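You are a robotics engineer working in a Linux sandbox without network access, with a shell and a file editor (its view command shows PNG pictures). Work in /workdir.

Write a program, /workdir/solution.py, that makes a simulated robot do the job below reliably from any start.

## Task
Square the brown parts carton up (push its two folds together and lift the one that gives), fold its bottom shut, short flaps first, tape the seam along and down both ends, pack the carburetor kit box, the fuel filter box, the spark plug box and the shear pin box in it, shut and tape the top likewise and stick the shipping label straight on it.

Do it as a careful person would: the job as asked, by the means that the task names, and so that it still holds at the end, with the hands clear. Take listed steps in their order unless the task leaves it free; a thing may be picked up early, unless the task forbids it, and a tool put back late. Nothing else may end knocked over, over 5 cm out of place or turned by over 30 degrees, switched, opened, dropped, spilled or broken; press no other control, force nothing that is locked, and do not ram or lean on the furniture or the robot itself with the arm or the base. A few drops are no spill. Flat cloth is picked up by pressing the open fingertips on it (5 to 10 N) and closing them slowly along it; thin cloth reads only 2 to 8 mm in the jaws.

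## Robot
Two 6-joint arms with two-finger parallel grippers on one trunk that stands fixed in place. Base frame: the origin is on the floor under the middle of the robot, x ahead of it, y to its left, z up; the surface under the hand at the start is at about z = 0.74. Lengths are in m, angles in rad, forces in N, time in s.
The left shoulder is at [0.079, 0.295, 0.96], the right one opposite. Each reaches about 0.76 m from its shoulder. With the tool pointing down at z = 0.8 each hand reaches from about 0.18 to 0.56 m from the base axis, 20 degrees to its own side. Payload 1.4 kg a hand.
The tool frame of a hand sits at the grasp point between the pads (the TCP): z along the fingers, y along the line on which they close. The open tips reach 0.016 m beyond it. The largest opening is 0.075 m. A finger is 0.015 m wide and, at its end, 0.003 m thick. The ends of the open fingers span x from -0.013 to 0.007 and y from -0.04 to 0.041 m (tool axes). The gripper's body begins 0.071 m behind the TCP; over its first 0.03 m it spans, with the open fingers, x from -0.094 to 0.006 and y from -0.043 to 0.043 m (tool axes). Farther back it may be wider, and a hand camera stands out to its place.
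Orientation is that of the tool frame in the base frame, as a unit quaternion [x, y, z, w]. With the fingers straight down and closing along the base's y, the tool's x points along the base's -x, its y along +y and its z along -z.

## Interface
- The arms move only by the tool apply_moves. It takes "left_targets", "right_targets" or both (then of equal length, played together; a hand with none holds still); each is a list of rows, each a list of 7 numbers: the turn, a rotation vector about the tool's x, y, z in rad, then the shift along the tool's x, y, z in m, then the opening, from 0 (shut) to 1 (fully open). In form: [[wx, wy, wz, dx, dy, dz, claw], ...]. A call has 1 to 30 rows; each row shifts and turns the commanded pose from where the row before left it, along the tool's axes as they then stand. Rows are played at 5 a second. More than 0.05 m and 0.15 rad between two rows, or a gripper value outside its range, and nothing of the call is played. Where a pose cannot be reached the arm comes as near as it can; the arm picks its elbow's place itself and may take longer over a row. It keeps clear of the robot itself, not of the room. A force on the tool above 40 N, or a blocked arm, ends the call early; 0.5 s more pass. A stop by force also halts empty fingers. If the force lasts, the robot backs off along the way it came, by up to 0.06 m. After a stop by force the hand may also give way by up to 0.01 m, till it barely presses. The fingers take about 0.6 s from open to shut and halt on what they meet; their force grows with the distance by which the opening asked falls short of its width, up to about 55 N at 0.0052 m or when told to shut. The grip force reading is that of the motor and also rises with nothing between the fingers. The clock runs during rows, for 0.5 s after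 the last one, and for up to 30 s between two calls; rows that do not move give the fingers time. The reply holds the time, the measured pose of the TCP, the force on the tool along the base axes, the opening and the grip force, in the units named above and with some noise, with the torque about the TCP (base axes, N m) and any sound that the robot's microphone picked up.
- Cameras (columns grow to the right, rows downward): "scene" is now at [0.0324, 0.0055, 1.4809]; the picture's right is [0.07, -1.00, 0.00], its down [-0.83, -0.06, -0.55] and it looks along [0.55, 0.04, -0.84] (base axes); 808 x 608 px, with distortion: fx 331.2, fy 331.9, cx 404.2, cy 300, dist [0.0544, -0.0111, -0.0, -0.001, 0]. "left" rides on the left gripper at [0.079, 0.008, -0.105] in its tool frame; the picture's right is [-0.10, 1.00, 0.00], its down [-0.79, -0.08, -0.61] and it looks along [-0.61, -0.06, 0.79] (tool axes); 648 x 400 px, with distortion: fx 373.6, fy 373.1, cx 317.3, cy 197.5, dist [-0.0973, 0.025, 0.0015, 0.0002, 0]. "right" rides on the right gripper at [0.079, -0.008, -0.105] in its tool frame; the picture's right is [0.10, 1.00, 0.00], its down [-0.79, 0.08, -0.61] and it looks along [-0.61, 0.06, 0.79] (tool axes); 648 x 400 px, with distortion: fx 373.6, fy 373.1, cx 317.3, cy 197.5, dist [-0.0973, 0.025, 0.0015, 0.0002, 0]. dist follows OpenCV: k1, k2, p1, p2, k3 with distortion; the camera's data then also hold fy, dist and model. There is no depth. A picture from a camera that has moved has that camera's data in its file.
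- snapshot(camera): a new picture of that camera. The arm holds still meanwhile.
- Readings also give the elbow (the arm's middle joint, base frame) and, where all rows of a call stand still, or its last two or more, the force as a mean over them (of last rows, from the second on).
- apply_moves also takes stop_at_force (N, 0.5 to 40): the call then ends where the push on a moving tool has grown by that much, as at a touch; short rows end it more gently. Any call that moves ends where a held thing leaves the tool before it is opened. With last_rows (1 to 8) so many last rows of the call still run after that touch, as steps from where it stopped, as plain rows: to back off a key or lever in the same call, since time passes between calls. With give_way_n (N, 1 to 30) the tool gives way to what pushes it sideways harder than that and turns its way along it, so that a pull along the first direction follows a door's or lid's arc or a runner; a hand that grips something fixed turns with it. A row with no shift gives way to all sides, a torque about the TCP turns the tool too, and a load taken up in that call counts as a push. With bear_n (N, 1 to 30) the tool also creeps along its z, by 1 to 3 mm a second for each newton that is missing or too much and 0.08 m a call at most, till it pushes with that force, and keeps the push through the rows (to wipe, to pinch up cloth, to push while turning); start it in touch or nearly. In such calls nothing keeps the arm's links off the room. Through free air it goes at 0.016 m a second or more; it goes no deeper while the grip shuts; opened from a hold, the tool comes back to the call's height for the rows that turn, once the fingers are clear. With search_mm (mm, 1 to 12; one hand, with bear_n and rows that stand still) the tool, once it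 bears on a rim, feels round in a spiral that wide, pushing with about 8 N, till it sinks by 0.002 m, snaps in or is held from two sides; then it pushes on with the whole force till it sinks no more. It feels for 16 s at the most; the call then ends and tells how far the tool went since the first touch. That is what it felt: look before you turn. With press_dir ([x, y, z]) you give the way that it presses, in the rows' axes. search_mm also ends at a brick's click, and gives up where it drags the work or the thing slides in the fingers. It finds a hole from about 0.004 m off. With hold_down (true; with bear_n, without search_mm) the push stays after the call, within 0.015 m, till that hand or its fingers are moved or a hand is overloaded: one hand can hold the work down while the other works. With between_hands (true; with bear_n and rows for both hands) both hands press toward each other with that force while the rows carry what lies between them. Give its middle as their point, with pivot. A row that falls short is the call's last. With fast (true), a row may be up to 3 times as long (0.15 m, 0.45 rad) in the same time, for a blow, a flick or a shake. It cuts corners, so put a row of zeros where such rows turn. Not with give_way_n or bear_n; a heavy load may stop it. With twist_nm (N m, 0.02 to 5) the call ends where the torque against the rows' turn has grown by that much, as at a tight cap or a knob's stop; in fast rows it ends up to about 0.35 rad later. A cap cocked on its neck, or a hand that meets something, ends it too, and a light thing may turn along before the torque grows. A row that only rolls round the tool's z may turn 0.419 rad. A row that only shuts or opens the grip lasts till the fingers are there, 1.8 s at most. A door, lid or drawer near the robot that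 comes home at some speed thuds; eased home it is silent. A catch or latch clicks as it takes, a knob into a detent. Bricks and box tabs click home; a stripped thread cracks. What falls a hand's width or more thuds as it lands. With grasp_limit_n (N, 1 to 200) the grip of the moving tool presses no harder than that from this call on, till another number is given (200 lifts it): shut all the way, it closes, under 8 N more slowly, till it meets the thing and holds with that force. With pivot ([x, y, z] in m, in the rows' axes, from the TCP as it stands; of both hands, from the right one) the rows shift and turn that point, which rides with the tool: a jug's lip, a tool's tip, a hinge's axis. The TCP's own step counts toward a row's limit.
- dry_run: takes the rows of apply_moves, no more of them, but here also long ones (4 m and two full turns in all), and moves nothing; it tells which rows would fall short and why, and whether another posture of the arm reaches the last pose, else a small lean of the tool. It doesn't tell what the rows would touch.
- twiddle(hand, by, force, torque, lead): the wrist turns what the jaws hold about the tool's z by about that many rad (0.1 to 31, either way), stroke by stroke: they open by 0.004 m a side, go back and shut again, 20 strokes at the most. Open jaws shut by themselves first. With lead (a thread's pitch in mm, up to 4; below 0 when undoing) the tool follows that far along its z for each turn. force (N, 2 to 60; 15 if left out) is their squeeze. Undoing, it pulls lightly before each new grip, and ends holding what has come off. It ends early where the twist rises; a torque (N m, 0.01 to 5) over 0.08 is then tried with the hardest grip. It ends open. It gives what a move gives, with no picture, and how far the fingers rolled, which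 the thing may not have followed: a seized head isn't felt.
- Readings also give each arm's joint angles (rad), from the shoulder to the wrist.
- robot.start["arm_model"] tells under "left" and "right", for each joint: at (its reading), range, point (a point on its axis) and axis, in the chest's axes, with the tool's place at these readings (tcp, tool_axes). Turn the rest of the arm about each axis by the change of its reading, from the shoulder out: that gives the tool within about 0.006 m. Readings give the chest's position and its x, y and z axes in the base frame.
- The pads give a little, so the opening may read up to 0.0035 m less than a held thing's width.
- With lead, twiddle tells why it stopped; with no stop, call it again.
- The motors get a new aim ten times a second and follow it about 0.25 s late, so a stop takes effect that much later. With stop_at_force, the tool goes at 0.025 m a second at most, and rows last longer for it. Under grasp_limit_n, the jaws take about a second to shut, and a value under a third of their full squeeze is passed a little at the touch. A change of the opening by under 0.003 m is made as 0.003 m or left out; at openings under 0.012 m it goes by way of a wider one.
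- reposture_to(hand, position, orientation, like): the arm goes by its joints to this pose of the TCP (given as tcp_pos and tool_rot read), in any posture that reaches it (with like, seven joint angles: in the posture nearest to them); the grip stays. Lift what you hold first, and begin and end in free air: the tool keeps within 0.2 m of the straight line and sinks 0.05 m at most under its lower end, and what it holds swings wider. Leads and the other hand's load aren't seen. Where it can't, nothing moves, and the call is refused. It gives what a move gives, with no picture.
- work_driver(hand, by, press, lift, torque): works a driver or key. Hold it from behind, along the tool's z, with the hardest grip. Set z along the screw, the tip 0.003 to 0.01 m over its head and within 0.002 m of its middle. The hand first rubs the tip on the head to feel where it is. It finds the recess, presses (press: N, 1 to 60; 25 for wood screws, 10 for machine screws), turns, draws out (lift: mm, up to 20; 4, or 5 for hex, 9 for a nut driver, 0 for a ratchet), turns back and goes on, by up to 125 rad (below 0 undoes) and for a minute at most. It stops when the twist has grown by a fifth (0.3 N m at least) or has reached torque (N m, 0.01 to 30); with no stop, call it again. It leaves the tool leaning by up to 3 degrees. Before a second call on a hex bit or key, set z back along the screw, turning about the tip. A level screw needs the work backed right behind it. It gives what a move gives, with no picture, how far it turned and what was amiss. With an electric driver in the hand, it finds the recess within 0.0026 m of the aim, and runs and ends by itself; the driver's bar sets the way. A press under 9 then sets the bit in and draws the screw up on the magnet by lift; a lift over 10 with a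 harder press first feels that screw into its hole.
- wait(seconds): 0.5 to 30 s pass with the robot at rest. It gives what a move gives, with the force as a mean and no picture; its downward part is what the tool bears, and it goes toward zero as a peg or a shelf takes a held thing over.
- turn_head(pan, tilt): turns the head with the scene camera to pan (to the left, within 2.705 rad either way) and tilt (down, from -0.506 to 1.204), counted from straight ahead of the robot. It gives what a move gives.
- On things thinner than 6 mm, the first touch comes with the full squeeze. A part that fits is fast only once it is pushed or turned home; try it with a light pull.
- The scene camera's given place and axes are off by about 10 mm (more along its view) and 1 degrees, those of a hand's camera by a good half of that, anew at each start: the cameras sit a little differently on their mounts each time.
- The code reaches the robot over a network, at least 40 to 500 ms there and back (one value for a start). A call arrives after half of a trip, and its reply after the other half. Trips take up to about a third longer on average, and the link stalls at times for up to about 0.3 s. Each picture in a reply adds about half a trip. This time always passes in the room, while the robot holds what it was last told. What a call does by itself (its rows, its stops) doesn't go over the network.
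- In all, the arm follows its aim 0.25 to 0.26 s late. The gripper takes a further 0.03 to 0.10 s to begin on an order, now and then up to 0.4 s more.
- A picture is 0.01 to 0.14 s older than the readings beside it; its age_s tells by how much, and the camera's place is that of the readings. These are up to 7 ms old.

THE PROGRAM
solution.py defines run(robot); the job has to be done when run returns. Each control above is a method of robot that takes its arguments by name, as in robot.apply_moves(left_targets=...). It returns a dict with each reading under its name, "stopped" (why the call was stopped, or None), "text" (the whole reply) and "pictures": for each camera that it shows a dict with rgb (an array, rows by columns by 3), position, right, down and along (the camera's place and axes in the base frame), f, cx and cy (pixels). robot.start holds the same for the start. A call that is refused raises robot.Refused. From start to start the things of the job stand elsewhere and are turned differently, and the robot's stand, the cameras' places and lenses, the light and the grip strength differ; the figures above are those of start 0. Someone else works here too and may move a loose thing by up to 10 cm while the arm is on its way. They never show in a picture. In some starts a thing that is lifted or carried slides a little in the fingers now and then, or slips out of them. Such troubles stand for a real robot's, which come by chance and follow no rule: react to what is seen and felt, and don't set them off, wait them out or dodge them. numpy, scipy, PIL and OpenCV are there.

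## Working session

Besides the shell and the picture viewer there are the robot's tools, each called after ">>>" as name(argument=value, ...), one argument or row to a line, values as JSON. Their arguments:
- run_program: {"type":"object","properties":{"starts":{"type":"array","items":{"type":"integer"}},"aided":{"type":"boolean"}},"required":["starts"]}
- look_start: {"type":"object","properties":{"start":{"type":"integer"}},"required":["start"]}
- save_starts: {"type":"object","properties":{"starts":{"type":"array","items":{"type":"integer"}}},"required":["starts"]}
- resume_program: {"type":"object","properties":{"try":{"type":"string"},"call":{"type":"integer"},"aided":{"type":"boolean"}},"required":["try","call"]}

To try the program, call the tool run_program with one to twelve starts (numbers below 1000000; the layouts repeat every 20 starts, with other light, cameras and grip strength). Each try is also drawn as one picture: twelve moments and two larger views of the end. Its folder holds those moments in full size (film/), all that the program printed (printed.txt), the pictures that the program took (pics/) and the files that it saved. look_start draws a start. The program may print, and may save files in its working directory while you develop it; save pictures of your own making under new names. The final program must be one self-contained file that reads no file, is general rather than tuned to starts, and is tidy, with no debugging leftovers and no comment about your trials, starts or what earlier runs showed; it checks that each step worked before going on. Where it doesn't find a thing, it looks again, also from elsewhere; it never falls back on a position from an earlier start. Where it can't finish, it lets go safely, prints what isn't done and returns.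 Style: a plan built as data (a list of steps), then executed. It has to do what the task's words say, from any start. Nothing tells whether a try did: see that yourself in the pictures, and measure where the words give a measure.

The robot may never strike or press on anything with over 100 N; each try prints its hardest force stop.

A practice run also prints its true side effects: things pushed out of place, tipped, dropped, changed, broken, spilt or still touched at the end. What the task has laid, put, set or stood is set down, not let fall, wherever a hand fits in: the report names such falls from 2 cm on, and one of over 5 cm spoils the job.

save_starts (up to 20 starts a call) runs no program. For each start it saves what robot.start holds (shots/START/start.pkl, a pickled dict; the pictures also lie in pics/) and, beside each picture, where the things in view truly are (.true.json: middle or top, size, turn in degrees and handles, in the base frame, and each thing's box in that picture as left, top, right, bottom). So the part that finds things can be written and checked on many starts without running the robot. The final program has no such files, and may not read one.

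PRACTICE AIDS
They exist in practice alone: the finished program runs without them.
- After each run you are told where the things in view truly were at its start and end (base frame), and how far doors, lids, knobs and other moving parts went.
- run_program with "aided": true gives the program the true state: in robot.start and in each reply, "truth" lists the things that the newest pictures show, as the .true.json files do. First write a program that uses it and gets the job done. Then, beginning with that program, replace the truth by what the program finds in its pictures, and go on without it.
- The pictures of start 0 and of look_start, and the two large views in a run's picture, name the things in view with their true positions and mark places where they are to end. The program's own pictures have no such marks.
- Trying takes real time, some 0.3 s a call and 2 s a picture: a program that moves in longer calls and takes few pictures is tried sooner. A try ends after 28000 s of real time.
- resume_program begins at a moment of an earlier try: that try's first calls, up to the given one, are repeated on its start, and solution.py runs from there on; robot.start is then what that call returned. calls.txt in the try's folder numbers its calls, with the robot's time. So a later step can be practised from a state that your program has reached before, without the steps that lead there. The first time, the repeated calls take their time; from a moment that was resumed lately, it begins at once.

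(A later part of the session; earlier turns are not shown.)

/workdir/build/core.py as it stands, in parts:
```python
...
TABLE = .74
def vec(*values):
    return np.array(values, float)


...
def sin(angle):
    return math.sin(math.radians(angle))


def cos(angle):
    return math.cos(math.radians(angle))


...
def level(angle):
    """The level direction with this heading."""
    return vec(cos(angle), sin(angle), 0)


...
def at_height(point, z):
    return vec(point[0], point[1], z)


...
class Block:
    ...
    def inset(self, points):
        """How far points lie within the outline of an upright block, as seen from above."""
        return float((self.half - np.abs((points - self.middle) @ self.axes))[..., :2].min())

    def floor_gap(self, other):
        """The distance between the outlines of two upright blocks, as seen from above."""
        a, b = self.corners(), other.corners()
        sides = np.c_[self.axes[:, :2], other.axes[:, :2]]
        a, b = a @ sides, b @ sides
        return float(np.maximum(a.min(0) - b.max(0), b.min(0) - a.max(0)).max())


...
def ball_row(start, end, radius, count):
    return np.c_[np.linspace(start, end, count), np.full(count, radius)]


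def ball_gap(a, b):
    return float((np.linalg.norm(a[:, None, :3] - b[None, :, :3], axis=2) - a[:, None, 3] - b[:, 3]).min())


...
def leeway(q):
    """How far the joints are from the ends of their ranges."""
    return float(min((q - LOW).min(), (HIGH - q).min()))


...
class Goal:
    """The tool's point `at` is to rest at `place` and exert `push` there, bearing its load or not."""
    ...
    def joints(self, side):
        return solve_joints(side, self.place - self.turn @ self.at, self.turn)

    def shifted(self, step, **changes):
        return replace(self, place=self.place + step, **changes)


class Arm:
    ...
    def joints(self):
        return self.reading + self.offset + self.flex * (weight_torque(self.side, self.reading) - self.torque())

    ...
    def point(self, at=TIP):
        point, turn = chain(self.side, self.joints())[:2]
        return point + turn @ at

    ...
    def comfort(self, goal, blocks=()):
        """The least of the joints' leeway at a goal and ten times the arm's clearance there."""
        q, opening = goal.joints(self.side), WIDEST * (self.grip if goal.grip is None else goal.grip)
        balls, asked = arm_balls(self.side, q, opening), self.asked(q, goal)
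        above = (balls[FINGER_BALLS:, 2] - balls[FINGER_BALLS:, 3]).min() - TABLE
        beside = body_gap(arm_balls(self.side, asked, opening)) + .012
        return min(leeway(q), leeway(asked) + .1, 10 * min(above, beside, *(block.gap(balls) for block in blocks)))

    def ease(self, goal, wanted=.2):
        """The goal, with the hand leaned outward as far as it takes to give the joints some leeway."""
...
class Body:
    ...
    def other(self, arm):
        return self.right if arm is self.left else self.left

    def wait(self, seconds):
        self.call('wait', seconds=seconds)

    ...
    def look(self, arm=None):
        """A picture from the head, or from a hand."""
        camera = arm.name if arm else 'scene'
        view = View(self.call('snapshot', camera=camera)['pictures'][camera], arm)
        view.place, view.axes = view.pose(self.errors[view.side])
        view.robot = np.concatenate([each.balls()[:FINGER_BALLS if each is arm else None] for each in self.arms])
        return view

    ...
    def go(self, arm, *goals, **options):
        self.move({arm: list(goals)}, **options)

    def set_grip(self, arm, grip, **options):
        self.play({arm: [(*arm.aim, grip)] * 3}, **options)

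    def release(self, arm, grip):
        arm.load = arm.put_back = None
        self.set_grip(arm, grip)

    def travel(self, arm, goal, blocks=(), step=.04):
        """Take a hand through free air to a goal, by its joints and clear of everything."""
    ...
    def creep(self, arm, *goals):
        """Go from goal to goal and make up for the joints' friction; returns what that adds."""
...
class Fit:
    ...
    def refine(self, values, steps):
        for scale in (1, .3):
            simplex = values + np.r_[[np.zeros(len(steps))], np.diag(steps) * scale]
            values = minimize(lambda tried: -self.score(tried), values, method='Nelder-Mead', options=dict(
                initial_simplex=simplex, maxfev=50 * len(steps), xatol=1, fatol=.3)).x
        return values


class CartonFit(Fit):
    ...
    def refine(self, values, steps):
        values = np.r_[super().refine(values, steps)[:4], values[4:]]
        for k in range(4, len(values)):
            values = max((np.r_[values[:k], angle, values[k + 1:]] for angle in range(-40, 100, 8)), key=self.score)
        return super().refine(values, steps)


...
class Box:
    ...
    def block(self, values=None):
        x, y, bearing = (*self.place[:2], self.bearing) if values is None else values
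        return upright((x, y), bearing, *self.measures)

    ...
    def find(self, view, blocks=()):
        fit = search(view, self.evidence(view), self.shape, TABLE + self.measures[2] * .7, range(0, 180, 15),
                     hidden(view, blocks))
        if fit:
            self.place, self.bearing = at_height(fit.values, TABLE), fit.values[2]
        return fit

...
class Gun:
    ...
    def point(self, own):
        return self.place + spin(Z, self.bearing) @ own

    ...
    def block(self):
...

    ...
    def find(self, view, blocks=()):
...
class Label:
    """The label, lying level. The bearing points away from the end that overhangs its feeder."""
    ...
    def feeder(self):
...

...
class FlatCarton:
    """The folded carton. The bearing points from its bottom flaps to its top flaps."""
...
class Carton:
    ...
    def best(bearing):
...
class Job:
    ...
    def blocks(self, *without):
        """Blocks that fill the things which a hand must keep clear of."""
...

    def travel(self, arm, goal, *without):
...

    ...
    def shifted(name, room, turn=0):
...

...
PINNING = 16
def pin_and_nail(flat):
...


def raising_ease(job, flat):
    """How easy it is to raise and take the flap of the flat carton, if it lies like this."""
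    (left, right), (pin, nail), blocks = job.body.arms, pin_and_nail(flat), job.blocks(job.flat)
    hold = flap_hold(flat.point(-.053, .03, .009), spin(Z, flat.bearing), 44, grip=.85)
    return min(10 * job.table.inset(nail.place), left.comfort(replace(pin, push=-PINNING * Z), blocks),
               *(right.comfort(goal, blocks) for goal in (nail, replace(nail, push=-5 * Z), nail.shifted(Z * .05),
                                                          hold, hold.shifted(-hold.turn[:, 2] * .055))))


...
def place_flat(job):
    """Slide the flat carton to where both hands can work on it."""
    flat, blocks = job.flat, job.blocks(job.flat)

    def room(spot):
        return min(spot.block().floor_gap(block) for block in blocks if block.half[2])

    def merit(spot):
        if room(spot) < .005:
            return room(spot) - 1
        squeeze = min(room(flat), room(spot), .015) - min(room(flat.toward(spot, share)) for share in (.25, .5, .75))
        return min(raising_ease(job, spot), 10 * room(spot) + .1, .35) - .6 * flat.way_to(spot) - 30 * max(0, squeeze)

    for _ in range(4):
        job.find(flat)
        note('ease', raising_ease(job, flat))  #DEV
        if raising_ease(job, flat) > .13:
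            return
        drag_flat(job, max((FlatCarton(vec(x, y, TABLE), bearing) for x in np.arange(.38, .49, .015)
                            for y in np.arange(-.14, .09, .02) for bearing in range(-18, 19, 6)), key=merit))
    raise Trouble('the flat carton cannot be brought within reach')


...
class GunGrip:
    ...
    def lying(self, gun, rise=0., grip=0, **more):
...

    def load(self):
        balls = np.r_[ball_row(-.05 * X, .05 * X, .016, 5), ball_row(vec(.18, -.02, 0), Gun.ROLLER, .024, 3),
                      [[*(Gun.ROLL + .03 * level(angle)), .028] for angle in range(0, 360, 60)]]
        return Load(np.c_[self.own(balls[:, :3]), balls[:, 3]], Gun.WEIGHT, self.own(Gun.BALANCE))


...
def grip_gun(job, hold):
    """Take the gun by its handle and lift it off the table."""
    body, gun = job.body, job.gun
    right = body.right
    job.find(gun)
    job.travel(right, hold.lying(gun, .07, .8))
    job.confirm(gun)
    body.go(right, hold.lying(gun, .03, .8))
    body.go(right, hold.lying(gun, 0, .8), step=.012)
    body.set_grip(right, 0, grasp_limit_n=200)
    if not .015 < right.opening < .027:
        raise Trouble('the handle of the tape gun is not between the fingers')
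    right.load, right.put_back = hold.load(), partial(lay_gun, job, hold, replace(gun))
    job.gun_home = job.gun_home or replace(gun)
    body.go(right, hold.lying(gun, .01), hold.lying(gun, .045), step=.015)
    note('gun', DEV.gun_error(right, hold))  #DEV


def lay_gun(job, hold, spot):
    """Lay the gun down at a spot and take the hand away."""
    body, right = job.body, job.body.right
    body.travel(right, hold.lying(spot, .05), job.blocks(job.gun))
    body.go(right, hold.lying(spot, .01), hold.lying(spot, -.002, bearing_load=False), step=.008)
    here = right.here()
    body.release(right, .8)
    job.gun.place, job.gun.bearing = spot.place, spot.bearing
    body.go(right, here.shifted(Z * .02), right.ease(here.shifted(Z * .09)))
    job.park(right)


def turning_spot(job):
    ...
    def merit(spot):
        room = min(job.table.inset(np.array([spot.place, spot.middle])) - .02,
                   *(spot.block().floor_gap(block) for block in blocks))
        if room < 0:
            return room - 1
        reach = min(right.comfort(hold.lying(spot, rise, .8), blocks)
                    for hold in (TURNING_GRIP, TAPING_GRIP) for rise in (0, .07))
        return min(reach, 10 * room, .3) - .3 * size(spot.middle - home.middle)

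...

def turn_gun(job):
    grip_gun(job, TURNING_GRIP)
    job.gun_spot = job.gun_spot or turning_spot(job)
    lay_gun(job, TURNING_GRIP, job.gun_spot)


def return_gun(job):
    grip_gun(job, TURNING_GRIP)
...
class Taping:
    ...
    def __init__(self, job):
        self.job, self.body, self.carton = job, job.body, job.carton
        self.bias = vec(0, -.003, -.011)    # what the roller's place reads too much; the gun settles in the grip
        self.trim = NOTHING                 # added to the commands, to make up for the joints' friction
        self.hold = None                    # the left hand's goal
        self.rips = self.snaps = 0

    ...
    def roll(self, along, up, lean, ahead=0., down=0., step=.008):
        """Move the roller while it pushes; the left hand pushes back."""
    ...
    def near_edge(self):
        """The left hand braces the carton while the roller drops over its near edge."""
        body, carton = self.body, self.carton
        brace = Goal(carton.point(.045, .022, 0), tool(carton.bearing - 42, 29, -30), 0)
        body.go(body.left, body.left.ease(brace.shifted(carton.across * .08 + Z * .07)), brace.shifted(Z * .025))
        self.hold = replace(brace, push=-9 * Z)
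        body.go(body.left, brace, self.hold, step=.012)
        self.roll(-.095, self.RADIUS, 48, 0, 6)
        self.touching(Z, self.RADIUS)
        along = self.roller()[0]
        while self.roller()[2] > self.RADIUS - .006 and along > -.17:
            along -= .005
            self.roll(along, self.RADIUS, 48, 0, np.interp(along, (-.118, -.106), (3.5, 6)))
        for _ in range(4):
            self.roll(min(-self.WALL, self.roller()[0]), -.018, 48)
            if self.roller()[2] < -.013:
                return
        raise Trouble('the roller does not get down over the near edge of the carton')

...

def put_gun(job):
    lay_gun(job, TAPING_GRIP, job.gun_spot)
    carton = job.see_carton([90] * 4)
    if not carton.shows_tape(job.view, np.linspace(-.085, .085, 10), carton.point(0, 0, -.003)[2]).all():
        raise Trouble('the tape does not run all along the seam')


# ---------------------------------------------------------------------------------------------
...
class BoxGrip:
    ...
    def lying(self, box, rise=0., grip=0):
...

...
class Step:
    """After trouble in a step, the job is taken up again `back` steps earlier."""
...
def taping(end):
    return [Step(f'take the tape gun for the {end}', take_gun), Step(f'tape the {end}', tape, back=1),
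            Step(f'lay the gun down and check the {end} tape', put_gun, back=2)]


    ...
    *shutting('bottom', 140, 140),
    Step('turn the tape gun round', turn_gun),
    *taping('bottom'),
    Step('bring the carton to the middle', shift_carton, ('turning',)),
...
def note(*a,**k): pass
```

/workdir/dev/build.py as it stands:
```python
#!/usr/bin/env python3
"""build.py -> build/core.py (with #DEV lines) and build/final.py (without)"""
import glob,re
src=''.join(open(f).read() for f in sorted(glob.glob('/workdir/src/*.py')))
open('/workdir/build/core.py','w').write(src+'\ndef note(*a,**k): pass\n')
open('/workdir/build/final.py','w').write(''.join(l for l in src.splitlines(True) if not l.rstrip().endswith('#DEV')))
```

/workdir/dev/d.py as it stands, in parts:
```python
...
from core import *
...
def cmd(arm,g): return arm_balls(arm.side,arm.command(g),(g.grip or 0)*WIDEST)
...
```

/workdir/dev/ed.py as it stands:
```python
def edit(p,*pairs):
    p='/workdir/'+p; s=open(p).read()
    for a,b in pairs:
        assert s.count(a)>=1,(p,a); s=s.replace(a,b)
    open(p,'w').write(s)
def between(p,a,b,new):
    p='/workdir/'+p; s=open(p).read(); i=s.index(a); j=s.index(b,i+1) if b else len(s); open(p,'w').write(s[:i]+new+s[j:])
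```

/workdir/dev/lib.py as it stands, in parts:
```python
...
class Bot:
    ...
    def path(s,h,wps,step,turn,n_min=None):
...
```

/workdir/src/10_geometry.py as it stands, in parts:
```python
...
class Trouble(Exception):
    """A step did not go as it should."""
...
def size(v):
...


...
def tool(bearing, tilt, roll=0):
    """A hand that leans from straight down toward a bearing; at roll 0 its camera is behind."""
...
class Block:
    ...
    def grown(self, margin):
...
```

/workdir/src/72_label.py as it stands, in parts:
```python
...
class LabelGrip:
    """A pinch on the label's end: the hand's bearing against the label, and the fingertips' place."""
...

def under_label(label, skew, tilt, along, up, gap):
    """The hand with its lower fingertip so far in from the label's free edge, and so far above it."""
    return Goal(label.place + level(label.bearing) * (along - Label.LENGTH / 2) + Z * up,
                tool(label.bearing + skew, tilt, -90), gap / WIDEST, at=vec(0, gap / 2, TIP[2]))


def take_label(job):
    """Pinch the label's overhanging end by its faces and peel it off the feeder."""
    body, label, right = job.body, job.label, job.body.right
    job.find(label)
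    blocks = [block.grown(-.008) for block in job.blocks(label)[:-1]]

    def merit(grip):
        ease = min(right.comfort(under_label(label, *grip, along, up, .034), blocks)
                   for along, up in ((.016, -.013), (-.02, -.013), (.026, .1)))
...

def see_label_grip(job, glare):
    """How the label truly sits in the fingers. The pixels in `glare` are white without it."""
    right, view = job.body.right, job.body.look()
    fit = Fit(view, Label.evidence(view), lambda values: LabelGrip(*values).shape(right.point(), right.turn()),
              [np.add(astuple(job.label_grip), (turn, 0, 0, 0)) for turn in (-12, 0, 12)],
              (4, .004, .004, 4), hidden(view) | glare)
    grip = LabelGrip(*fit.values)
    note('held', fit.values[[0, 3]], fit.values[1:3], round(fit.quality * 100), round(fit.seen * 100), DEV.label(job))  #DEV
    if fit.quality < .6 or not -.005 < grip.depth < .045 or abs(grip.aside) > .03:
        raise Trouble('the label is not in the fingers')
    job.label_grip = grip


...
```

View /workdir/pics/a.png

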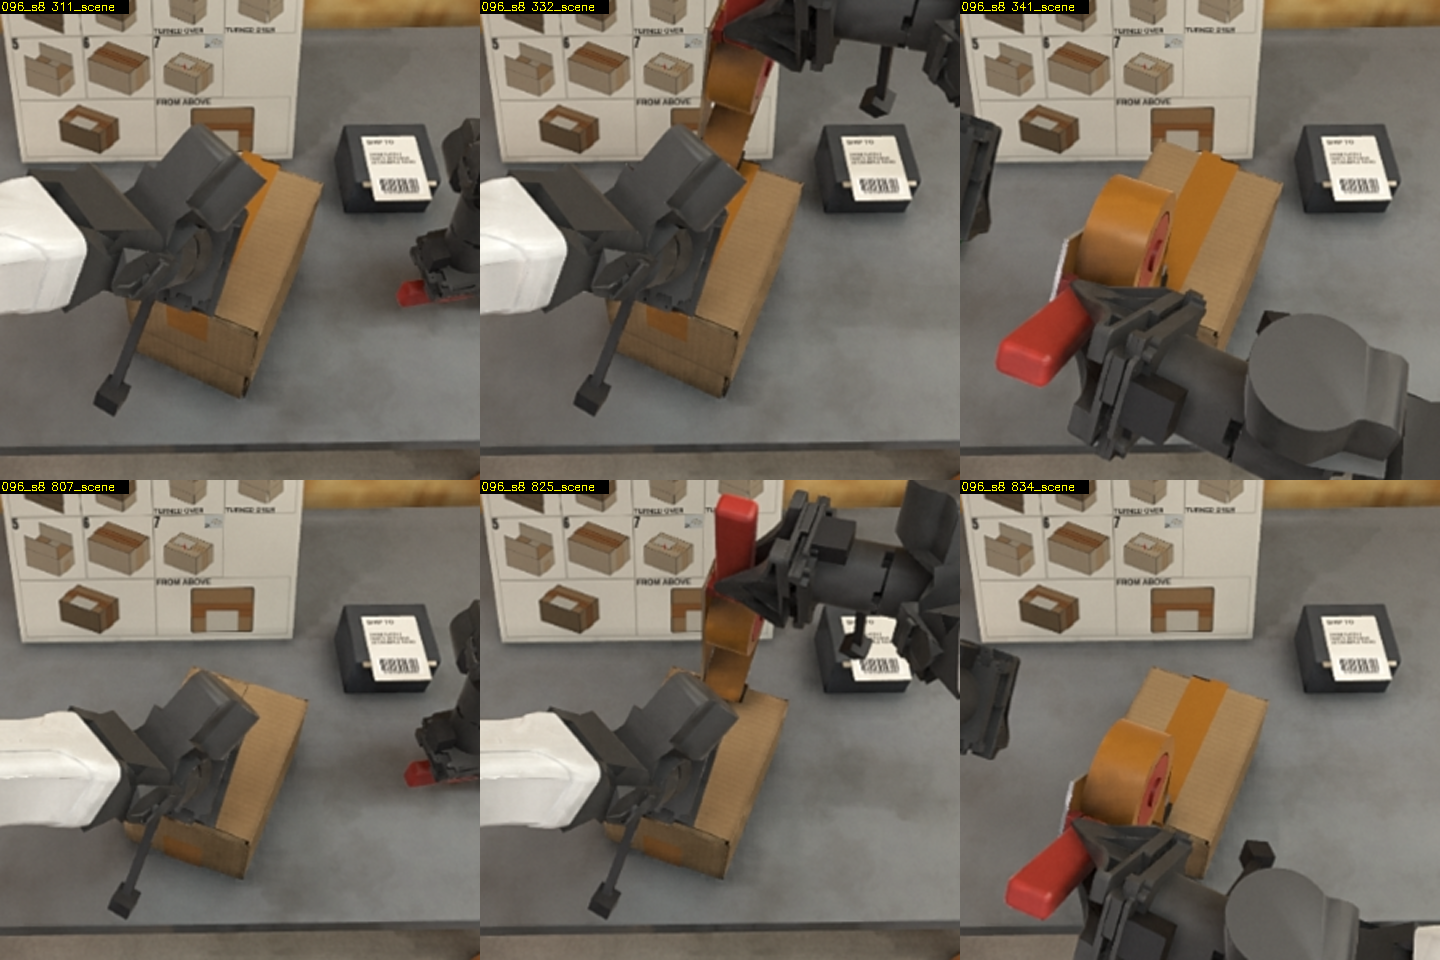

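```bash
cd /workdir && cat > /tmp/rf.py <<'E'
from d import *
def gap(flat):
    pin,nail=pin_and_nail(flat); ahead=level(flat.bearing); crease=flat.point(-.053,-.075,.004)
    ray=lambda a:Z*sin(a)-ahead*cos(a); out=[]
    for t,f in ((12,7),(24,10),(40,10),(60,10),(74,10)):
        push=f*ray(t-6+90)-4*ray(t-6)
        out.append(round(1e3*ball_gap(cmd(L,replace(pin,push=at_height(-.6*push,-PINNING))),cmd(R,replace(nail,place=crease+.075*ray(t),push=push)))))
    return out
for x,y in ((.454,-.007),(.42,-.06),(.40,.04),(.48,-.06)):
    for b in (-24,-20,-14,-8,0,12,20): print(x,y,b,gap(FlatCarton(vec(x,y,TABLE),b)))
E
dev/py /tmp/rf.py; for f in runs/09[456]_start*/log.txt; do echo $(basename $(dirname $f)) $(awk '/^== 2 /{c++} /^== 3 /{exit} c>=1' $f | grep -E "find flat|ease|TROUBLE" | tail -2 | cut -c1-60); done; awk '/^== 16 /{c++} c==1' runs/096_start9/log.txt | cut -c1-200 | head -34
```

```text
0.454 -0.007 -24 [23, 15, 14, 20, 24]
0.454 -0.007 -20 [32, 26, 26, 32, 32]
0.454 -0.007 -14 [39, 36, 33, 34, 34]
0.454 -0.007 -8 [36, 40, 36, 37, 38]
0.454 -0.007 0 [35, 43, 41, 44, 46]
0.454 -0.007 12 [42, 53, 53, 55, 56]
0.454 -0.007 20 [50, 60, 62, 62, 63]
0.42 -0.06 -24 [41, 34, 32, 32, 31]
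0.42 -0.06 -20 [40, 38, 35, 32, 32]
0.42 -0.06 -14 [37, 36, 36, 34, 35]
0.42 -0.06 -8 [35, 36, 38, 38, 40]
0.42 -0.06 0 [35, 41, 44, 47, 48]
0.42 -0.06 12 [43, 53, 57, 58, 60]
0.42 -0.06 20 [54, 62, 65, 65, 66]
0.4 0.04 -24 [44, 38, 33, 25, 15]
0.4 0.04 -20 [41, 38, 39, 29, 20]
0.4 0.04 -14 [38, 36, 38, 31, 30]
0.4 0.04 -8 [35, 35, 38, 32, 32]
0.4 0.04 0 [34, 36, 39, 37, 38]
0.4 0.04 12 [37, 44, 47, 48, 49]
0.4 0.04 20 [43, 52, 57, 56, 57]
0.48 -0.06 -24 [27, 26, 31, 32, 30]
0.48 -0.06 -20 [29, 30, 34, 36, 34]
0.48 -0.06 -14 [33, 35, 39, 43, 38]
0.48 -0.06 -8 [35, 40, 44, 47, 42]
0.48 -0.06 0 [38, 47, 50, 55, 48]
0.48 -0.06 12 [47, 58, 58, 60, 60]
0.48 -0.06 20 [57, 65, 65, 65, 65]
094_start16 find flat carton ([417,-44,740] 186m 95 100) ease 287m
094_start3 find flat carton ([423,74,740] -12.2 95 100) ease 283m
094_start7 find flat carton ([469,-86,740] 4.3 96 100) ease 295m
095_start0 find flat carton ([428,-51,740] 15.0 95 100) ease 242m
095_start17 find flat carton ([424,30,740] 7.6 96 100) ease 389m
095_start3 find flat carton ([422,75,740] -8.7 95 100) ease 292m
095_start9 find flat carton ([434,-91,740] 11.1 96 100) ease 172m
096_start1 find flat carton ([476,-61,740] 820m 97 100) ease 286m
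096_start10 find flat carton ([423,-90,740] -184m 96 100) ease 347m
096_start11 find flat carton ([421,-23,740] -2.1 95 100) ease 306m
096_start13 find flat carton ([423,19,740] 4.8 95 100) ease 369m
096_start14 find flat carton ([414,51,740] -5.4 91 100) ease 268m
096_start15 find flat carton ([486,21,740] -4.5 97 100) ease 512m
096_start18 find flat carton ([445,43,740] 24.3 96 100) ease 493m
096_start2 find flat carton ([425,-83,740] 4.3 97 100) ease 290m
096_start4 find flat carton ([457,-25,740] -12.1 95 100) ease 398m
096_start5 find flat carton ([424,-107,740] 416m 97 100) ease 275m
096_start8 find flat carton ([421,-48,740] 920m 95 100) ease 379m
096_start9 find flat carton ([436,-90,740] 11.5 96 100) ease 178m
== 16 spread the near top flap (call 483, t 872)
#484 look scene | C[440,24,795]y-26t90
    carton [412,-47] -25.5 1.7 [5.7,4.6,1.9,1.5] 100 (err [2,-1] 1 true 1,0,2,1)
#485 L 347,-15,957 e0,2,1 o75   | C[410,-46,795]y-26t90 bbf90 fbf90 lbf90 lw88
#486 R 505,-96,972 e-3,-3,3 o60   | C[410,-46,795]y-26t90 lbf90 lw88 rbf90
#487 L 351,-19,897 e4,-2,6 o75 R 510,-94,895 e1,-1,6 o60   | C[410,-46,795]y-26t90 lbf90 lw88 rbf90
#488 R 510,-94,894 e1,0,5 o2   | C[415,-49,795]y-25t90 lbf90 lw88 rbf90 rtf4
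#489 L 329,-6,888 e21,-12,-1 o75   | C[414,-49,795]y-25t90 lbf90 ltf-14 lw88 rbf90 rtf3
    felt [-19.1] [45] ((4 0)) [0,0,0]
#490 L 325,-4,889 e27,-14,-2 o75 R 509,-95,894 e-16,14,6 o2   | C[414,-48,795]y-25t90 lbf90 ltf-17 lw88 rbf90 rtf3
    felt [-13.5] [44] ((4 3)) [0,0,0]
#491 L 321,0,887 e26,-14,-3 o75 R 509,-95,894 e-17,13,6 o2   | C[414,-48,795]y-25t90 lbf90 ltf-21 lw88 rbf90 rtf3
    felt [-6.2] [42] ((4 6)) [-14,260,0]
#492 L 319,1,887 e30,-15,-3 o75 R 509,-95,893 e-18,12,5 o2   | C[414,-48,795]y-26t90 lbf90 ltf-22 lw88 rbf90 rtf3
    felt [-2.7] [41] ((4 12)) [-2,532,0]
#493 L 317,3,886 e37,-18,-2 o75 R 507,-95,893 e-25,13,1 o2   | C[414,-48,795]y-26t90 lbf90 ltf-23 lw88 rbf90 rtf3
    felt [-203] [41] ((5 19)) [19,822,0]
#494 L 308,3,898 e37,-22,8 o75 R 507,-95,894 e-34,16,-3 o2   | C[412,-48,795]y-26t90 lbf90 ltf-27 lw88 rbf90 rtf3
    felt [8.9] [53] ((6 25)) [172,1076,0]
#495 L 284,15,887 e24,-17,5 o75 R 508,-96,894 e-34,13,-5 o2   | C[414,-48,795]y-26t90 lbf90 ltf-53 lw88 rbf90 rtf3
    felt [40.0] [54] ((6 20)) [0.4,1.3,0.0]
#496 L 246,44,853 e5,-2,-3 o75 R 535,-106,897 e-5,-1,2 o2   | C[448,-61,798]y-27t90 bbf90 ltf-23 lw88 rbf90 rtf8
    felt [85.0] [82] ((6 14)) [0.4,1.7,0.0]
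#497 wait   | C[448,-61,798]y-27t90 bbf90 ltf-23 lw88 rbf90 rtf8
#498 look scene | C[448,-61,798]y-27t90 bbf90 ltf-23 lw88 rbf90 rtf8
#499 L 315,-3,945 e0,-1,-9 o75 R 535,-106,896 e0,0,0 o2   | C[448,-61,797]y-27t90 bbf90 ltf-23 lw88 rbf90 rtf8
#500 R 534,-106,896 e1,0,0 o60   | C[444,-58,795]y-28t90 bbf90 ltf-23 lw88 rbf90
#501 R 510,-94,963 e2,-1,-5 o60   | C[444,-58,795]y-28t90 lbf90 ltf-23 lw88 rbf90
#502 L 262,500,1028 e2,0,-2 o75   | C[444,-58,795]y-28t90 bbf90 fbf90 ltf-23 rbf90
#503 R 262,-499,1032 e2,1,2 o75   | C[476,11,795]y-28t90
#504 look scene | C[476,11,795]y-28t90
    carton [445,-60] -27.4 1.8 [-22.5,5.7,2.3,1.1] 100 (err [1,-1] 1 true -23,1,2,1)
  print: Trying to spread the near top flap: the near flap does not stay out of the way.
TROUBLE 16 Trouble('the near flap does not stay out of the way')
```

```bash
cd /workdir && awk '/^== 2 /{c++} /^== 3 /{exit} c>=1' runs/096_start15/log.txt | grep -E "find flat|ease|TROUBLE|drag|would meet" | cut -c1-200; grep -l "would meet the other" runs/0[789]*_start*/log.txt | while read f; do awk -v f=$(basename $(dirname $f)) '/^== /{s=$2" "$3" "$4" "$5" "$6} /find flat/{fl=$0} /would meet the other/{print f,s,(s~/raise/?fl:"")}' $f | uniq; done | cut -c1-120 | head -40
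```

```text
    find flat carton ([426,-59,740] -27.8 97 100)
    ease -122m
    drag [455,0,740] -18.0 645m 899m
    find flat carton ([454,-7,740] -19.9 97 100)
    ease 289m
#159 L 452,-36,756 e32,-40,65 o0 R 337,-46,768 e-31,0,-37 o75  right hand out of reach, approached as far as the arm can: row 4 (row 4: the arm would meet the other arm; short by 0.008 m and 0.017 rad
TROUBLE 2 Trouble('the right hand falls short of its goal')
#163 R 356,-57,847 e-1,-2,-12 o75  right hand out of reach, approached as far as the arm can: row 6 (row 6: the arm would meet the other arm; short by 0.005 m and 0.0 rad) | lw2
    find flat carton ([466,-10,740] -16.4 96 100)
    ease 125m
    drag [455,0,740] -18.0 654m 882m
    find flat carton ([460,-4,740] -17.6 96 100)
    ease 295m
#191 L 460,-35,756 e35,-39,67 o0 R 345,-49,771 e-32,-2,-35 o75  right hand out of reach, approached as far as the arm can: row 4 (row 4: the arm would meet the other arm; short by 0.003 m and 0.0 rad)
#192 L 461,-35,757 e38,-39,65 o0 R 345,-49,771 e-37,1,-44 o75  right hand out of reach, approached as far as the arm can: row 1 (row 1: the arm would meet the other arm; short by 0.006 m and 0.017 rad
TROUBLE 2 Trouble('the right hand falls short of its goal')
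    find flat carton ([476,-7,740] -13.8 97 100)
    ease 13m
    drag [455,0,740] -18.0 638m 842m
    find flat carton ([459,-1,740] -16.1 96 100)
    ease 407m
#226 L 463,-31,756 e39,-40,63 o0 R 348,-49,779 e-39,0,-41 o75  right hand out of reach, approached as far as the arm can: row 1 (row 1: the arm would meet the other arm; short by 0.003 m and 0.0 rad) 
#227 L 463,-30,755 e40,-40,63 o0 R 348,-49,778 e-44,0,-49 o75  right hand out of reach, approached as far as the arm can: row 1 (row 1: the arm would meet the other arm; short by 0.007 m and 0.017 rad
TROUBLE 2 Trouble('the right hand falls short of its goal')
    find flat carton ([482,-2,740] -12.5 97 100)
    ease -63m
    drag [485,20,740] -6.0 661m 730m
    find flat carton ([486,21,740] -4.5 97 100)
    ease 512m
072_start8 27 lay (call 654, t 
075_start14 10 tape the bottom (call 
079_start14 10 tape the bottom (call 
081_start15 2 raise a flap of     find flat carton ([455,-19,740] -22.2 96 100)
081_start15 2 raise a flap of     find flat carton ([472,-23,740] -18.8 96 100)
081_start15 2 raise a flap of     find flat carton ([474,-23,740] -16.7 96 100)
081_start19 2 raise a flap of     find flat carton ([437,-13,740] -22.5 95 100)
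081_start19 2 raise a flap of     find flat carton ([456,-20,740] -19.5 95 100)
081_start8 24 tape the top (call 
086_start3 2 raise a flap of     find flat carton ([423,74,740] -11.0 95 100)
094_start3 2 raise a flap of     find flat carton ([423,74,740] -12.2 95 100)
096_start15 2 raise a flap of     find flat carton ([454,-7,740] -19.9 97 100)
096_start15 2 raise a flap of     find flat carton ([460,-4,740] -17.6 96 100)
096_start15 2 raise a flap of     find flat carton ([459,-1,740] -16.1 96 100)
096_start4 28 take the label (call 
096_start8 28 take the label (call 
```

```bash
cd /workdir && dev/py <<'E'
from ed import *
edit('src/62_square.py',('''    """How easy it is to raise and take the flap of the flat carton, if it lies like this."""
''','''    """How easy it is to raise and take the flap of the flat carton, if it lies like this.

    Turned to the right, it brings the two hands too near each other.
    """
'''),("    return min(10 * job.table.inset(nail.place), left.comfort(","    return min(10 * job.table.inset(nail.place), (flat.bearing + 13) / 30, left.comfort("),
("for bearing in range(-18, 19, 6))","for bearing in range(-6, 19, 6))"))

edit('src/66_tape.py',
("""    body.go(right, hold.lying(gun, .01), hold.lying(gun, .045), step=.015)
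""","""    body.go(right, hold.lying(gun, .01), hold.lying(gun, .045), right.ease(hold.lying(gun, .11)), step=.015)
"""),
("""    body.travel(right, hold.lying(spot, .05), job.blocks(job.gun))
""","""    body.travel(right, hold.lying(spot, .11), job.blocks(job.gun))
    body.go(right, hold.lying(spot, .045), step=.015)
"""),
("""        reach = min(right.comfort(hold.lying(spot, rise, .8), blocks)
                    for hold in (TURNING_GRIP, TAPING_GRIP) for rise in (0, .07))
""","""        reach = min(hold.ease(right, spot, blocks) for hold in (TURNING_GRIP, TAPING_GRIP))
"""),
("""    def load(self):
        balls = np.r_[ball_row(-.05""","""    def ease(self, arm, gun, blocks=()):
        return min(arm.comfort(self.lying(gun, rise, .8), blocks) for rise in (0, .07))

    def load(self):
        balls = np.r_[ball_row(-.05"""),
("""def turn_gun(job):
    grip_gun(job, TURNING_GRIP)
""","""def turn_gun(job):
    \"\"\"Lay the gun so that it can be taken for taping, unless it lies so already.\"\"\"
    job.find(job.gun)
    if job.gun_spot and TAPING_GRIP.ease(job.body.right, job.gun) > 0:
        return
    grip_gun(job, TURNING_GRIP)
"""),
("""def put_gun(job):
    lay_gun(job, TAPING_GRIP, job.gun_spot)
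    carton""","""def put_gun(job):
    if job.body.right.load:
        lay_gun(job, TAPING_GRIP, job.gun_spot)


def check_tape(job):
    carton"""),
("self.bias = vec(0, -.003, -.011) ","self.bias = vec(0, -.004, -.011) "),
("""        self.roll(-.095, self.RADIUS, 48, 0, 6)
""","""        self.bias = self.bias - .003 * Y
        self.roll(-.095, self.RADIUS, 48, 0, 6)
"""))
edit('src/90_plan.py',("""    return [Step(f'take the tape gun for the {end}', take_gun), Step(f'tape the {end}', tape, back=1),
            Step(f'lay the gun down and check the {end} tape', put_gun, back=2)]""",
"""    return [Step(f'turn the tape gun round for the {end}', turn_gun),
            Step(f'take the tape gun for the {end}', take_gun, back=1),
            Step(f'tape the {end}', tape, back=2),
            Step('lay the tape gun down', put_gun),
            Step(f'check the {end} tape', check_tape, back=4)]"""),("""    Step('turn the tape gun round', turn_gun),
""",""))
E
cat > /tmp/pf.py <<'E'
import sys,pickle,glob
sys.path.insert(0,'/workdir/dev')
import harness as H, core as C
from core import *
for s in (3,4,7,11,15,17,19):
    f=sorted(glob.glob(f'runs/0[89]*_start{s}/ck02_*'))[-1]
    job,k,n,T=pickle.load(open(f,'rb'))
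    class Stop(Exception): pass
    def drag(job,spot): print(s,job.flat.place,job.flat.bearing,'->',spot.place,spot.bearing,round(raising_ease(job,spot),2),min(spot.block().floor_gap(b) for b in job.blocks(job.flat) if b.half[2])); raise Stop
    C.drag_flat=drag; job.find=lambda *a:0; C.note=lambda *a:0
    try: C.place_flat(job); print(s,'stays')
    except Stop: pass
for f in sorted(glob.glob(f'runs/09[56]_start*/ck23_*')):
    job,k,n,T=pickle.load(open(f,'rb')); R=job.body.right
    print(f[5:16],job.gun_spot.place.round(2),round(job.gun_spot.bearing),round(TAPING_GRIP.ease(R,job.gun_spot),2),[round(leeway(h.lying(g,.11).joints(-1)),2) for h,g in ((TAPING_GRIP,job.gun_spot),(TURNING_GRIP,job.gun_spot),(TURNING_GRIP,job.gun_home))])
E
python3 dev/build.py; python3 /tmp/pf.py
```

```text
3 [ 0.357 -0.038  0.74 ] -14.314750866498883 -> [0.38 0.08 0.74] -6 -0.03 0.03367966699740296
4 [ 0.463 -0.037  0.74 ] -12.48795769586664 -> [ 0.47 -0.04  0.74] 0 0.43 0.027210330304363373
7 [ 0.439 -0.193  0.74 ] -13.197076051284611 -> [ 0.47 -0.08  0.74] 6 0.36 0.11155763422996445
11 [ 0.332 -0.123  0.74 ] -29.51595967796579 -> [ 0.425 -0.02   0.74 ] 0 0.35 0.02685262838904276
15 [ 0.459 -0.001  0.74 ] -16.097005975048504 -> [0.455 0.02  0.74 ] 0 0.43 0.03855111053908125
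17 [ 0.321 -0.035  0.74 ] 26.11408735479884 -> [0.425 0.04  0.74 ] 6 0.4 0.024837916023621648Traceback (most recent call last):
  File "/tmp/pf.py", line 11, in <module>
    try: C.place_flat(job); print(s,'stays')
         ~~~~~~~~~~~~^^^^^
  File "/workdir/build/core.py", line 1391, in place_flat
    note('ease', raising_ease(job, flat))  #DEV
                 ~~~~~~~~~~~~^^^^^^^^^^^
  File "/workdir/build/core.py", line 1333, in raising_ease
    return min(10 * job.table.inset(nail.place), (flat.bearing + 13) / 30, left.comfort(replace(pin, push=-PINNING * Z), blocks),
                    ^^^^^^^^^
AttributeError: 'Job' object has no attribute 'table'
```

```bash
cd /workdir && dev/py <<'E'
from ed import *
edit('src/62_square.py',("(flat.bearing + 13) / 30, left.comfort(","(flat.bearing + 18) / 40,\n               left.comfort("),("for bearing in range(-6, 19, 6))","for bearing in range(-10, 19, 5))"))
E
sed -i 's/for s in (3,4,7,11,15,17,19)/for s in (3,4,15,17)/' /tmp/pf.py; python3 dev/build.py; python3 /tmp/pf.py
```

```text
3 [ 0.357 -0.038  0.74 ] -14.314750866498883 -> [0.395 0.06  0.74 ] -10 0.07 0.007123686871226956
4 stays
15 [ 0.459 -0.001  0.74 ] -16.097005975048504 -> [0.455 0.02  0.74 ] 0 0.45 0.03855111053908125
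17 [ 0.321 -0.035  0.74 ] 26.11408735479884 -> [0.425 0.04  0.74 ] 5 0.4 0.02448246746870325
095_start0/ [ 0.39 -0.32  0.77] -96 0.58 [0.58, 0.59, 0.65]
095_start17 [ 0.41 -0.37  0.77] -102 0.55 [0.55, 0.57, 0.64]
095_start3/ [ 0.33 -0.27  0.77] -85 0.6 [0.6, 0.61, 0.66]
095_start9/ [ 0.42 -0.39  0.77] -96 0.39 [0.39, 0.53, 0.55]
096_start1/ [ 0.47 -0.33  0.77] -87 0.42 [0.42, 0.45, 0.46]
096_start11 [ 0.41 -0.33  0.77] -98 0.61 [0.6, 0.55, 0.65]
096_start13 [ 0.36 -0.3   0.77] -88 0.5 [0.5, 0.64, 0.64]
096_start14 [ 0.32 -0.32  0.77] -88 0.44 [0.44, 0.66, 0.65]
096_start15 [ 0.41 -0.35  0.77] -101 0.58 [0.58, 0.57, 0.57]
096_start18 [ 0.46 -0.33  0.77] -102 0.61 [0.48, 0.45, 0.6]
096_start2/ [ 0.45 -0.31  0.77] -91 0.52 [0.52, 0.52, 0.58]
096_start4/ [ 0.43 -0.31  0.77] -89 0.49 [0.49, 0.54, 0.62]
096_start5/ [ 0.42 -0.35  0.77] -88 0.36 [0.36, 0.55, 0.53]
096_start8/ [ 0.42 -0.33  0.77] -87 0.41 [0.41, 0.55, 0.57]
096_start9/ [ 0.42 -0.39  0.77] -96 0.38 [0.38, 0.53, 0.54]
```

```bash
cd /workdir && dev/py <<'E'
from ed import *
edit('src/62_square.py',("for y in np.arange(-.14, .09, .02) for bearing in range(-10, 19, 5))","for y in np.arange(-.14, .13, .02) for bearing in range(-12, 19, 5))"),("(flat.bearing + 18) / 40","(flat.bearing + 19) / 40"))

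between('src/72_label.py','def take_label(job):','def see_label_grip(','''def pinch_label(job):
    """Pinch the label's overhanging end by its faces, from the side that the hand reaches best."""
    body, label, right = job.body, job.label, job.body.right
    blocks = [block.grown(-.008) for block in job.blocks(label)[:-1]]

    def merit(grip):
        ease = min(right.comfort(at_label(label, *grip, along, up, .034), blocks)
                   for along, up in ((.02, 0), (-.01, 0), (.026, .1)))
        return min(ease, .2) - .003 * abs(grip[0]) - .002 * abs(grip[1] - 50)

    grip = max(((skew, tilt) for skew in (0, -10, -20, 10, 20) for tilt in (32, 40, 50, 60, 70)), key=merit)
    job.travel(right, at_label(label, *grip, -.03, .043, .034).shifted(level(label.bearing - 90) * .02))
    body.wait(.5)
    seen = replace(label)
    fit = seen.refine(body.look(right), by_size=True)
    note('label', *grip, seen.place - label.place, seen.bearing - label.bearing, round(fit.quality * 100))  #DEV
    if fit.quality < .8 or size(seen.place - label.place) > .035:
        raise Trouble('the label is not where it was')
    label.place = seen.place
    body.creep(right, *[at_label(label, *grip, along, up, .034) for along, up in (
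        (-.022, .01), (-.012, .002), (-.004, .002), (.003, .002), (.008, .002), (.012, .002))])
    body.look(right)  #DEV
    job.label_grip = LabelGrip(*grip)
    body.set_grip(right, 0, grasp_limit_n=200)
    body.look(right)  #DEV


def on_feeder(job):
    """Whether the head sees the label on its feeder, which someone may have moved a little."""
    seen = replace(job.label)
    if seen.find(job.body.look()) and size(seen.place - job.label.place) < .12:
        job.label.place, job.label.bearing = seen.place, seen.bearing
        return True
    return False


def take_label(job):
    """Peel the label off its feeder, unless it is in the fingers already."""
    body, label, right = job.body, job.label, job.body.right
    if not on_feeder(job):
        if job.label_grip:
            return
        job.find(label)
    pinch_label(job)
    grip = job.label_grip
    body.go(right, *[at_label(label, grip.skew, grip.tilt, along, up) for along, up in (
        (.012, .018), (.016, .035), (.022, .06), (.022, .1))], step=.008)
    left_behind = replace(label, height=label.place[2]).refine(body.look(right))
    note('left behind', round(left_behind.quality * 100), DEV.label(job) if job.carton else '')  #DEV
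    if left_behind.quality > .88:
        raise Trouble('the label is still on its feeder')
    body.go(right, right.ease(at_label(label, grip.skew, 65, .02, .15)))


def return_label(job):
    """Lay a label that could not be stuck on back on its feeder."""
    body, right, grip = job.body, job.body.right, job.label_grip
    over, down, away = (at_label(job.label, grip.skew, grip.tilt, *spot)
                        for spot in ((0, .1), (.012, .003), (-.035, .008, .02)))
    job.travel(right, over)
    body.go(right, down, step=.008)
    body.release(right, away.grip)
    job.label_grip = None
    body.go(right, away, step=.008)


''')
between('src/72_label.py','def under_label(','def pinch_label(','''def at_label(label, skew, tilt, along, up, gap=0.):
    """The hand with its fingertips so far in from the label's free edge, and so far above it."""
    return Goal(label.place + level(label.bearing) * (along - Label.LENGTH / 2) + Z * up,
                tool(label.bearing + skew, tilt, -90), gap / WIDEST)


''')
E
sed -n 1,30p src/72_label.py; grep -n "def tool\b" -A12 src/10_geometry.py
```

```text
# ---------------------------------------------------------------------------------------------
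# The label
# ---------------------------------------------------------------------------------------------

LABEL_ASIDE = .031      # the label goes on the left half of the top, as the leaflet shows


@dataclass
class LabelGrip:
    """A pinch on the label's end: the hand's bearing against the label, and the fingertips' place."""
    skew: float
    depth: float = .016
    aside: float = 0.
    droop: float = 14.

    def goal(self, place, bearing, pitch, gap=0.):
        """The label's pinched end, pitched down, has its centre line at this place."""
        axes = spin(Z, bearing) @ spin(Y, pitch)
        return Goal(place + axes[:, 1] * self.aside, axes @ tool(self.skew, 90, -90), gap / WIDEST)

    def shape(self, tip, turn):
        """The strips of the label, as it hangs from the fingers."""
        axes = turn @ tool(self.skew, 90, -90).T
        free, side = Label.LENGTH - self.depth, axes[:, 1] * Label.WIDTH / 2
        steps = [-self.depth * X, *(spin(Y, share * self.droop) @ X * free / 3 for share in (.6, 1, 1.15))]
        line = tip - axes[:, 1] * self.aside + np.r_[[steps[0], NOTHING], np.cumsum(steps[1:], 0)] @ axes.T
        return [np.array([a - side, a + side, b + side, b - side]) for a, b in zip(line, line[1:])]


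def at_label(label, skew, tilt, along, up, gap=0.):
99:def tool(bearing, tilt, roll=0):
100-    """A hand that leans from straight down toward a bearing; at roll 0 its camera is behind."""
101-    return spin(Z, bearing) @ spin(Y, -tilt) @ frame(-Z, -X) @ spin(Z, roll)
102-
103-
104-def tool_along(value, table):
105-    """The hand for a value between those of a table {value: (bearing, tilt, roll)}."""
106-    return tool(*[np.interp(value, list(table), column) for column in zip(*table.values())])
107-
108-
109-@dataclass
110-class Block:
111-    """A cuboid."""
```

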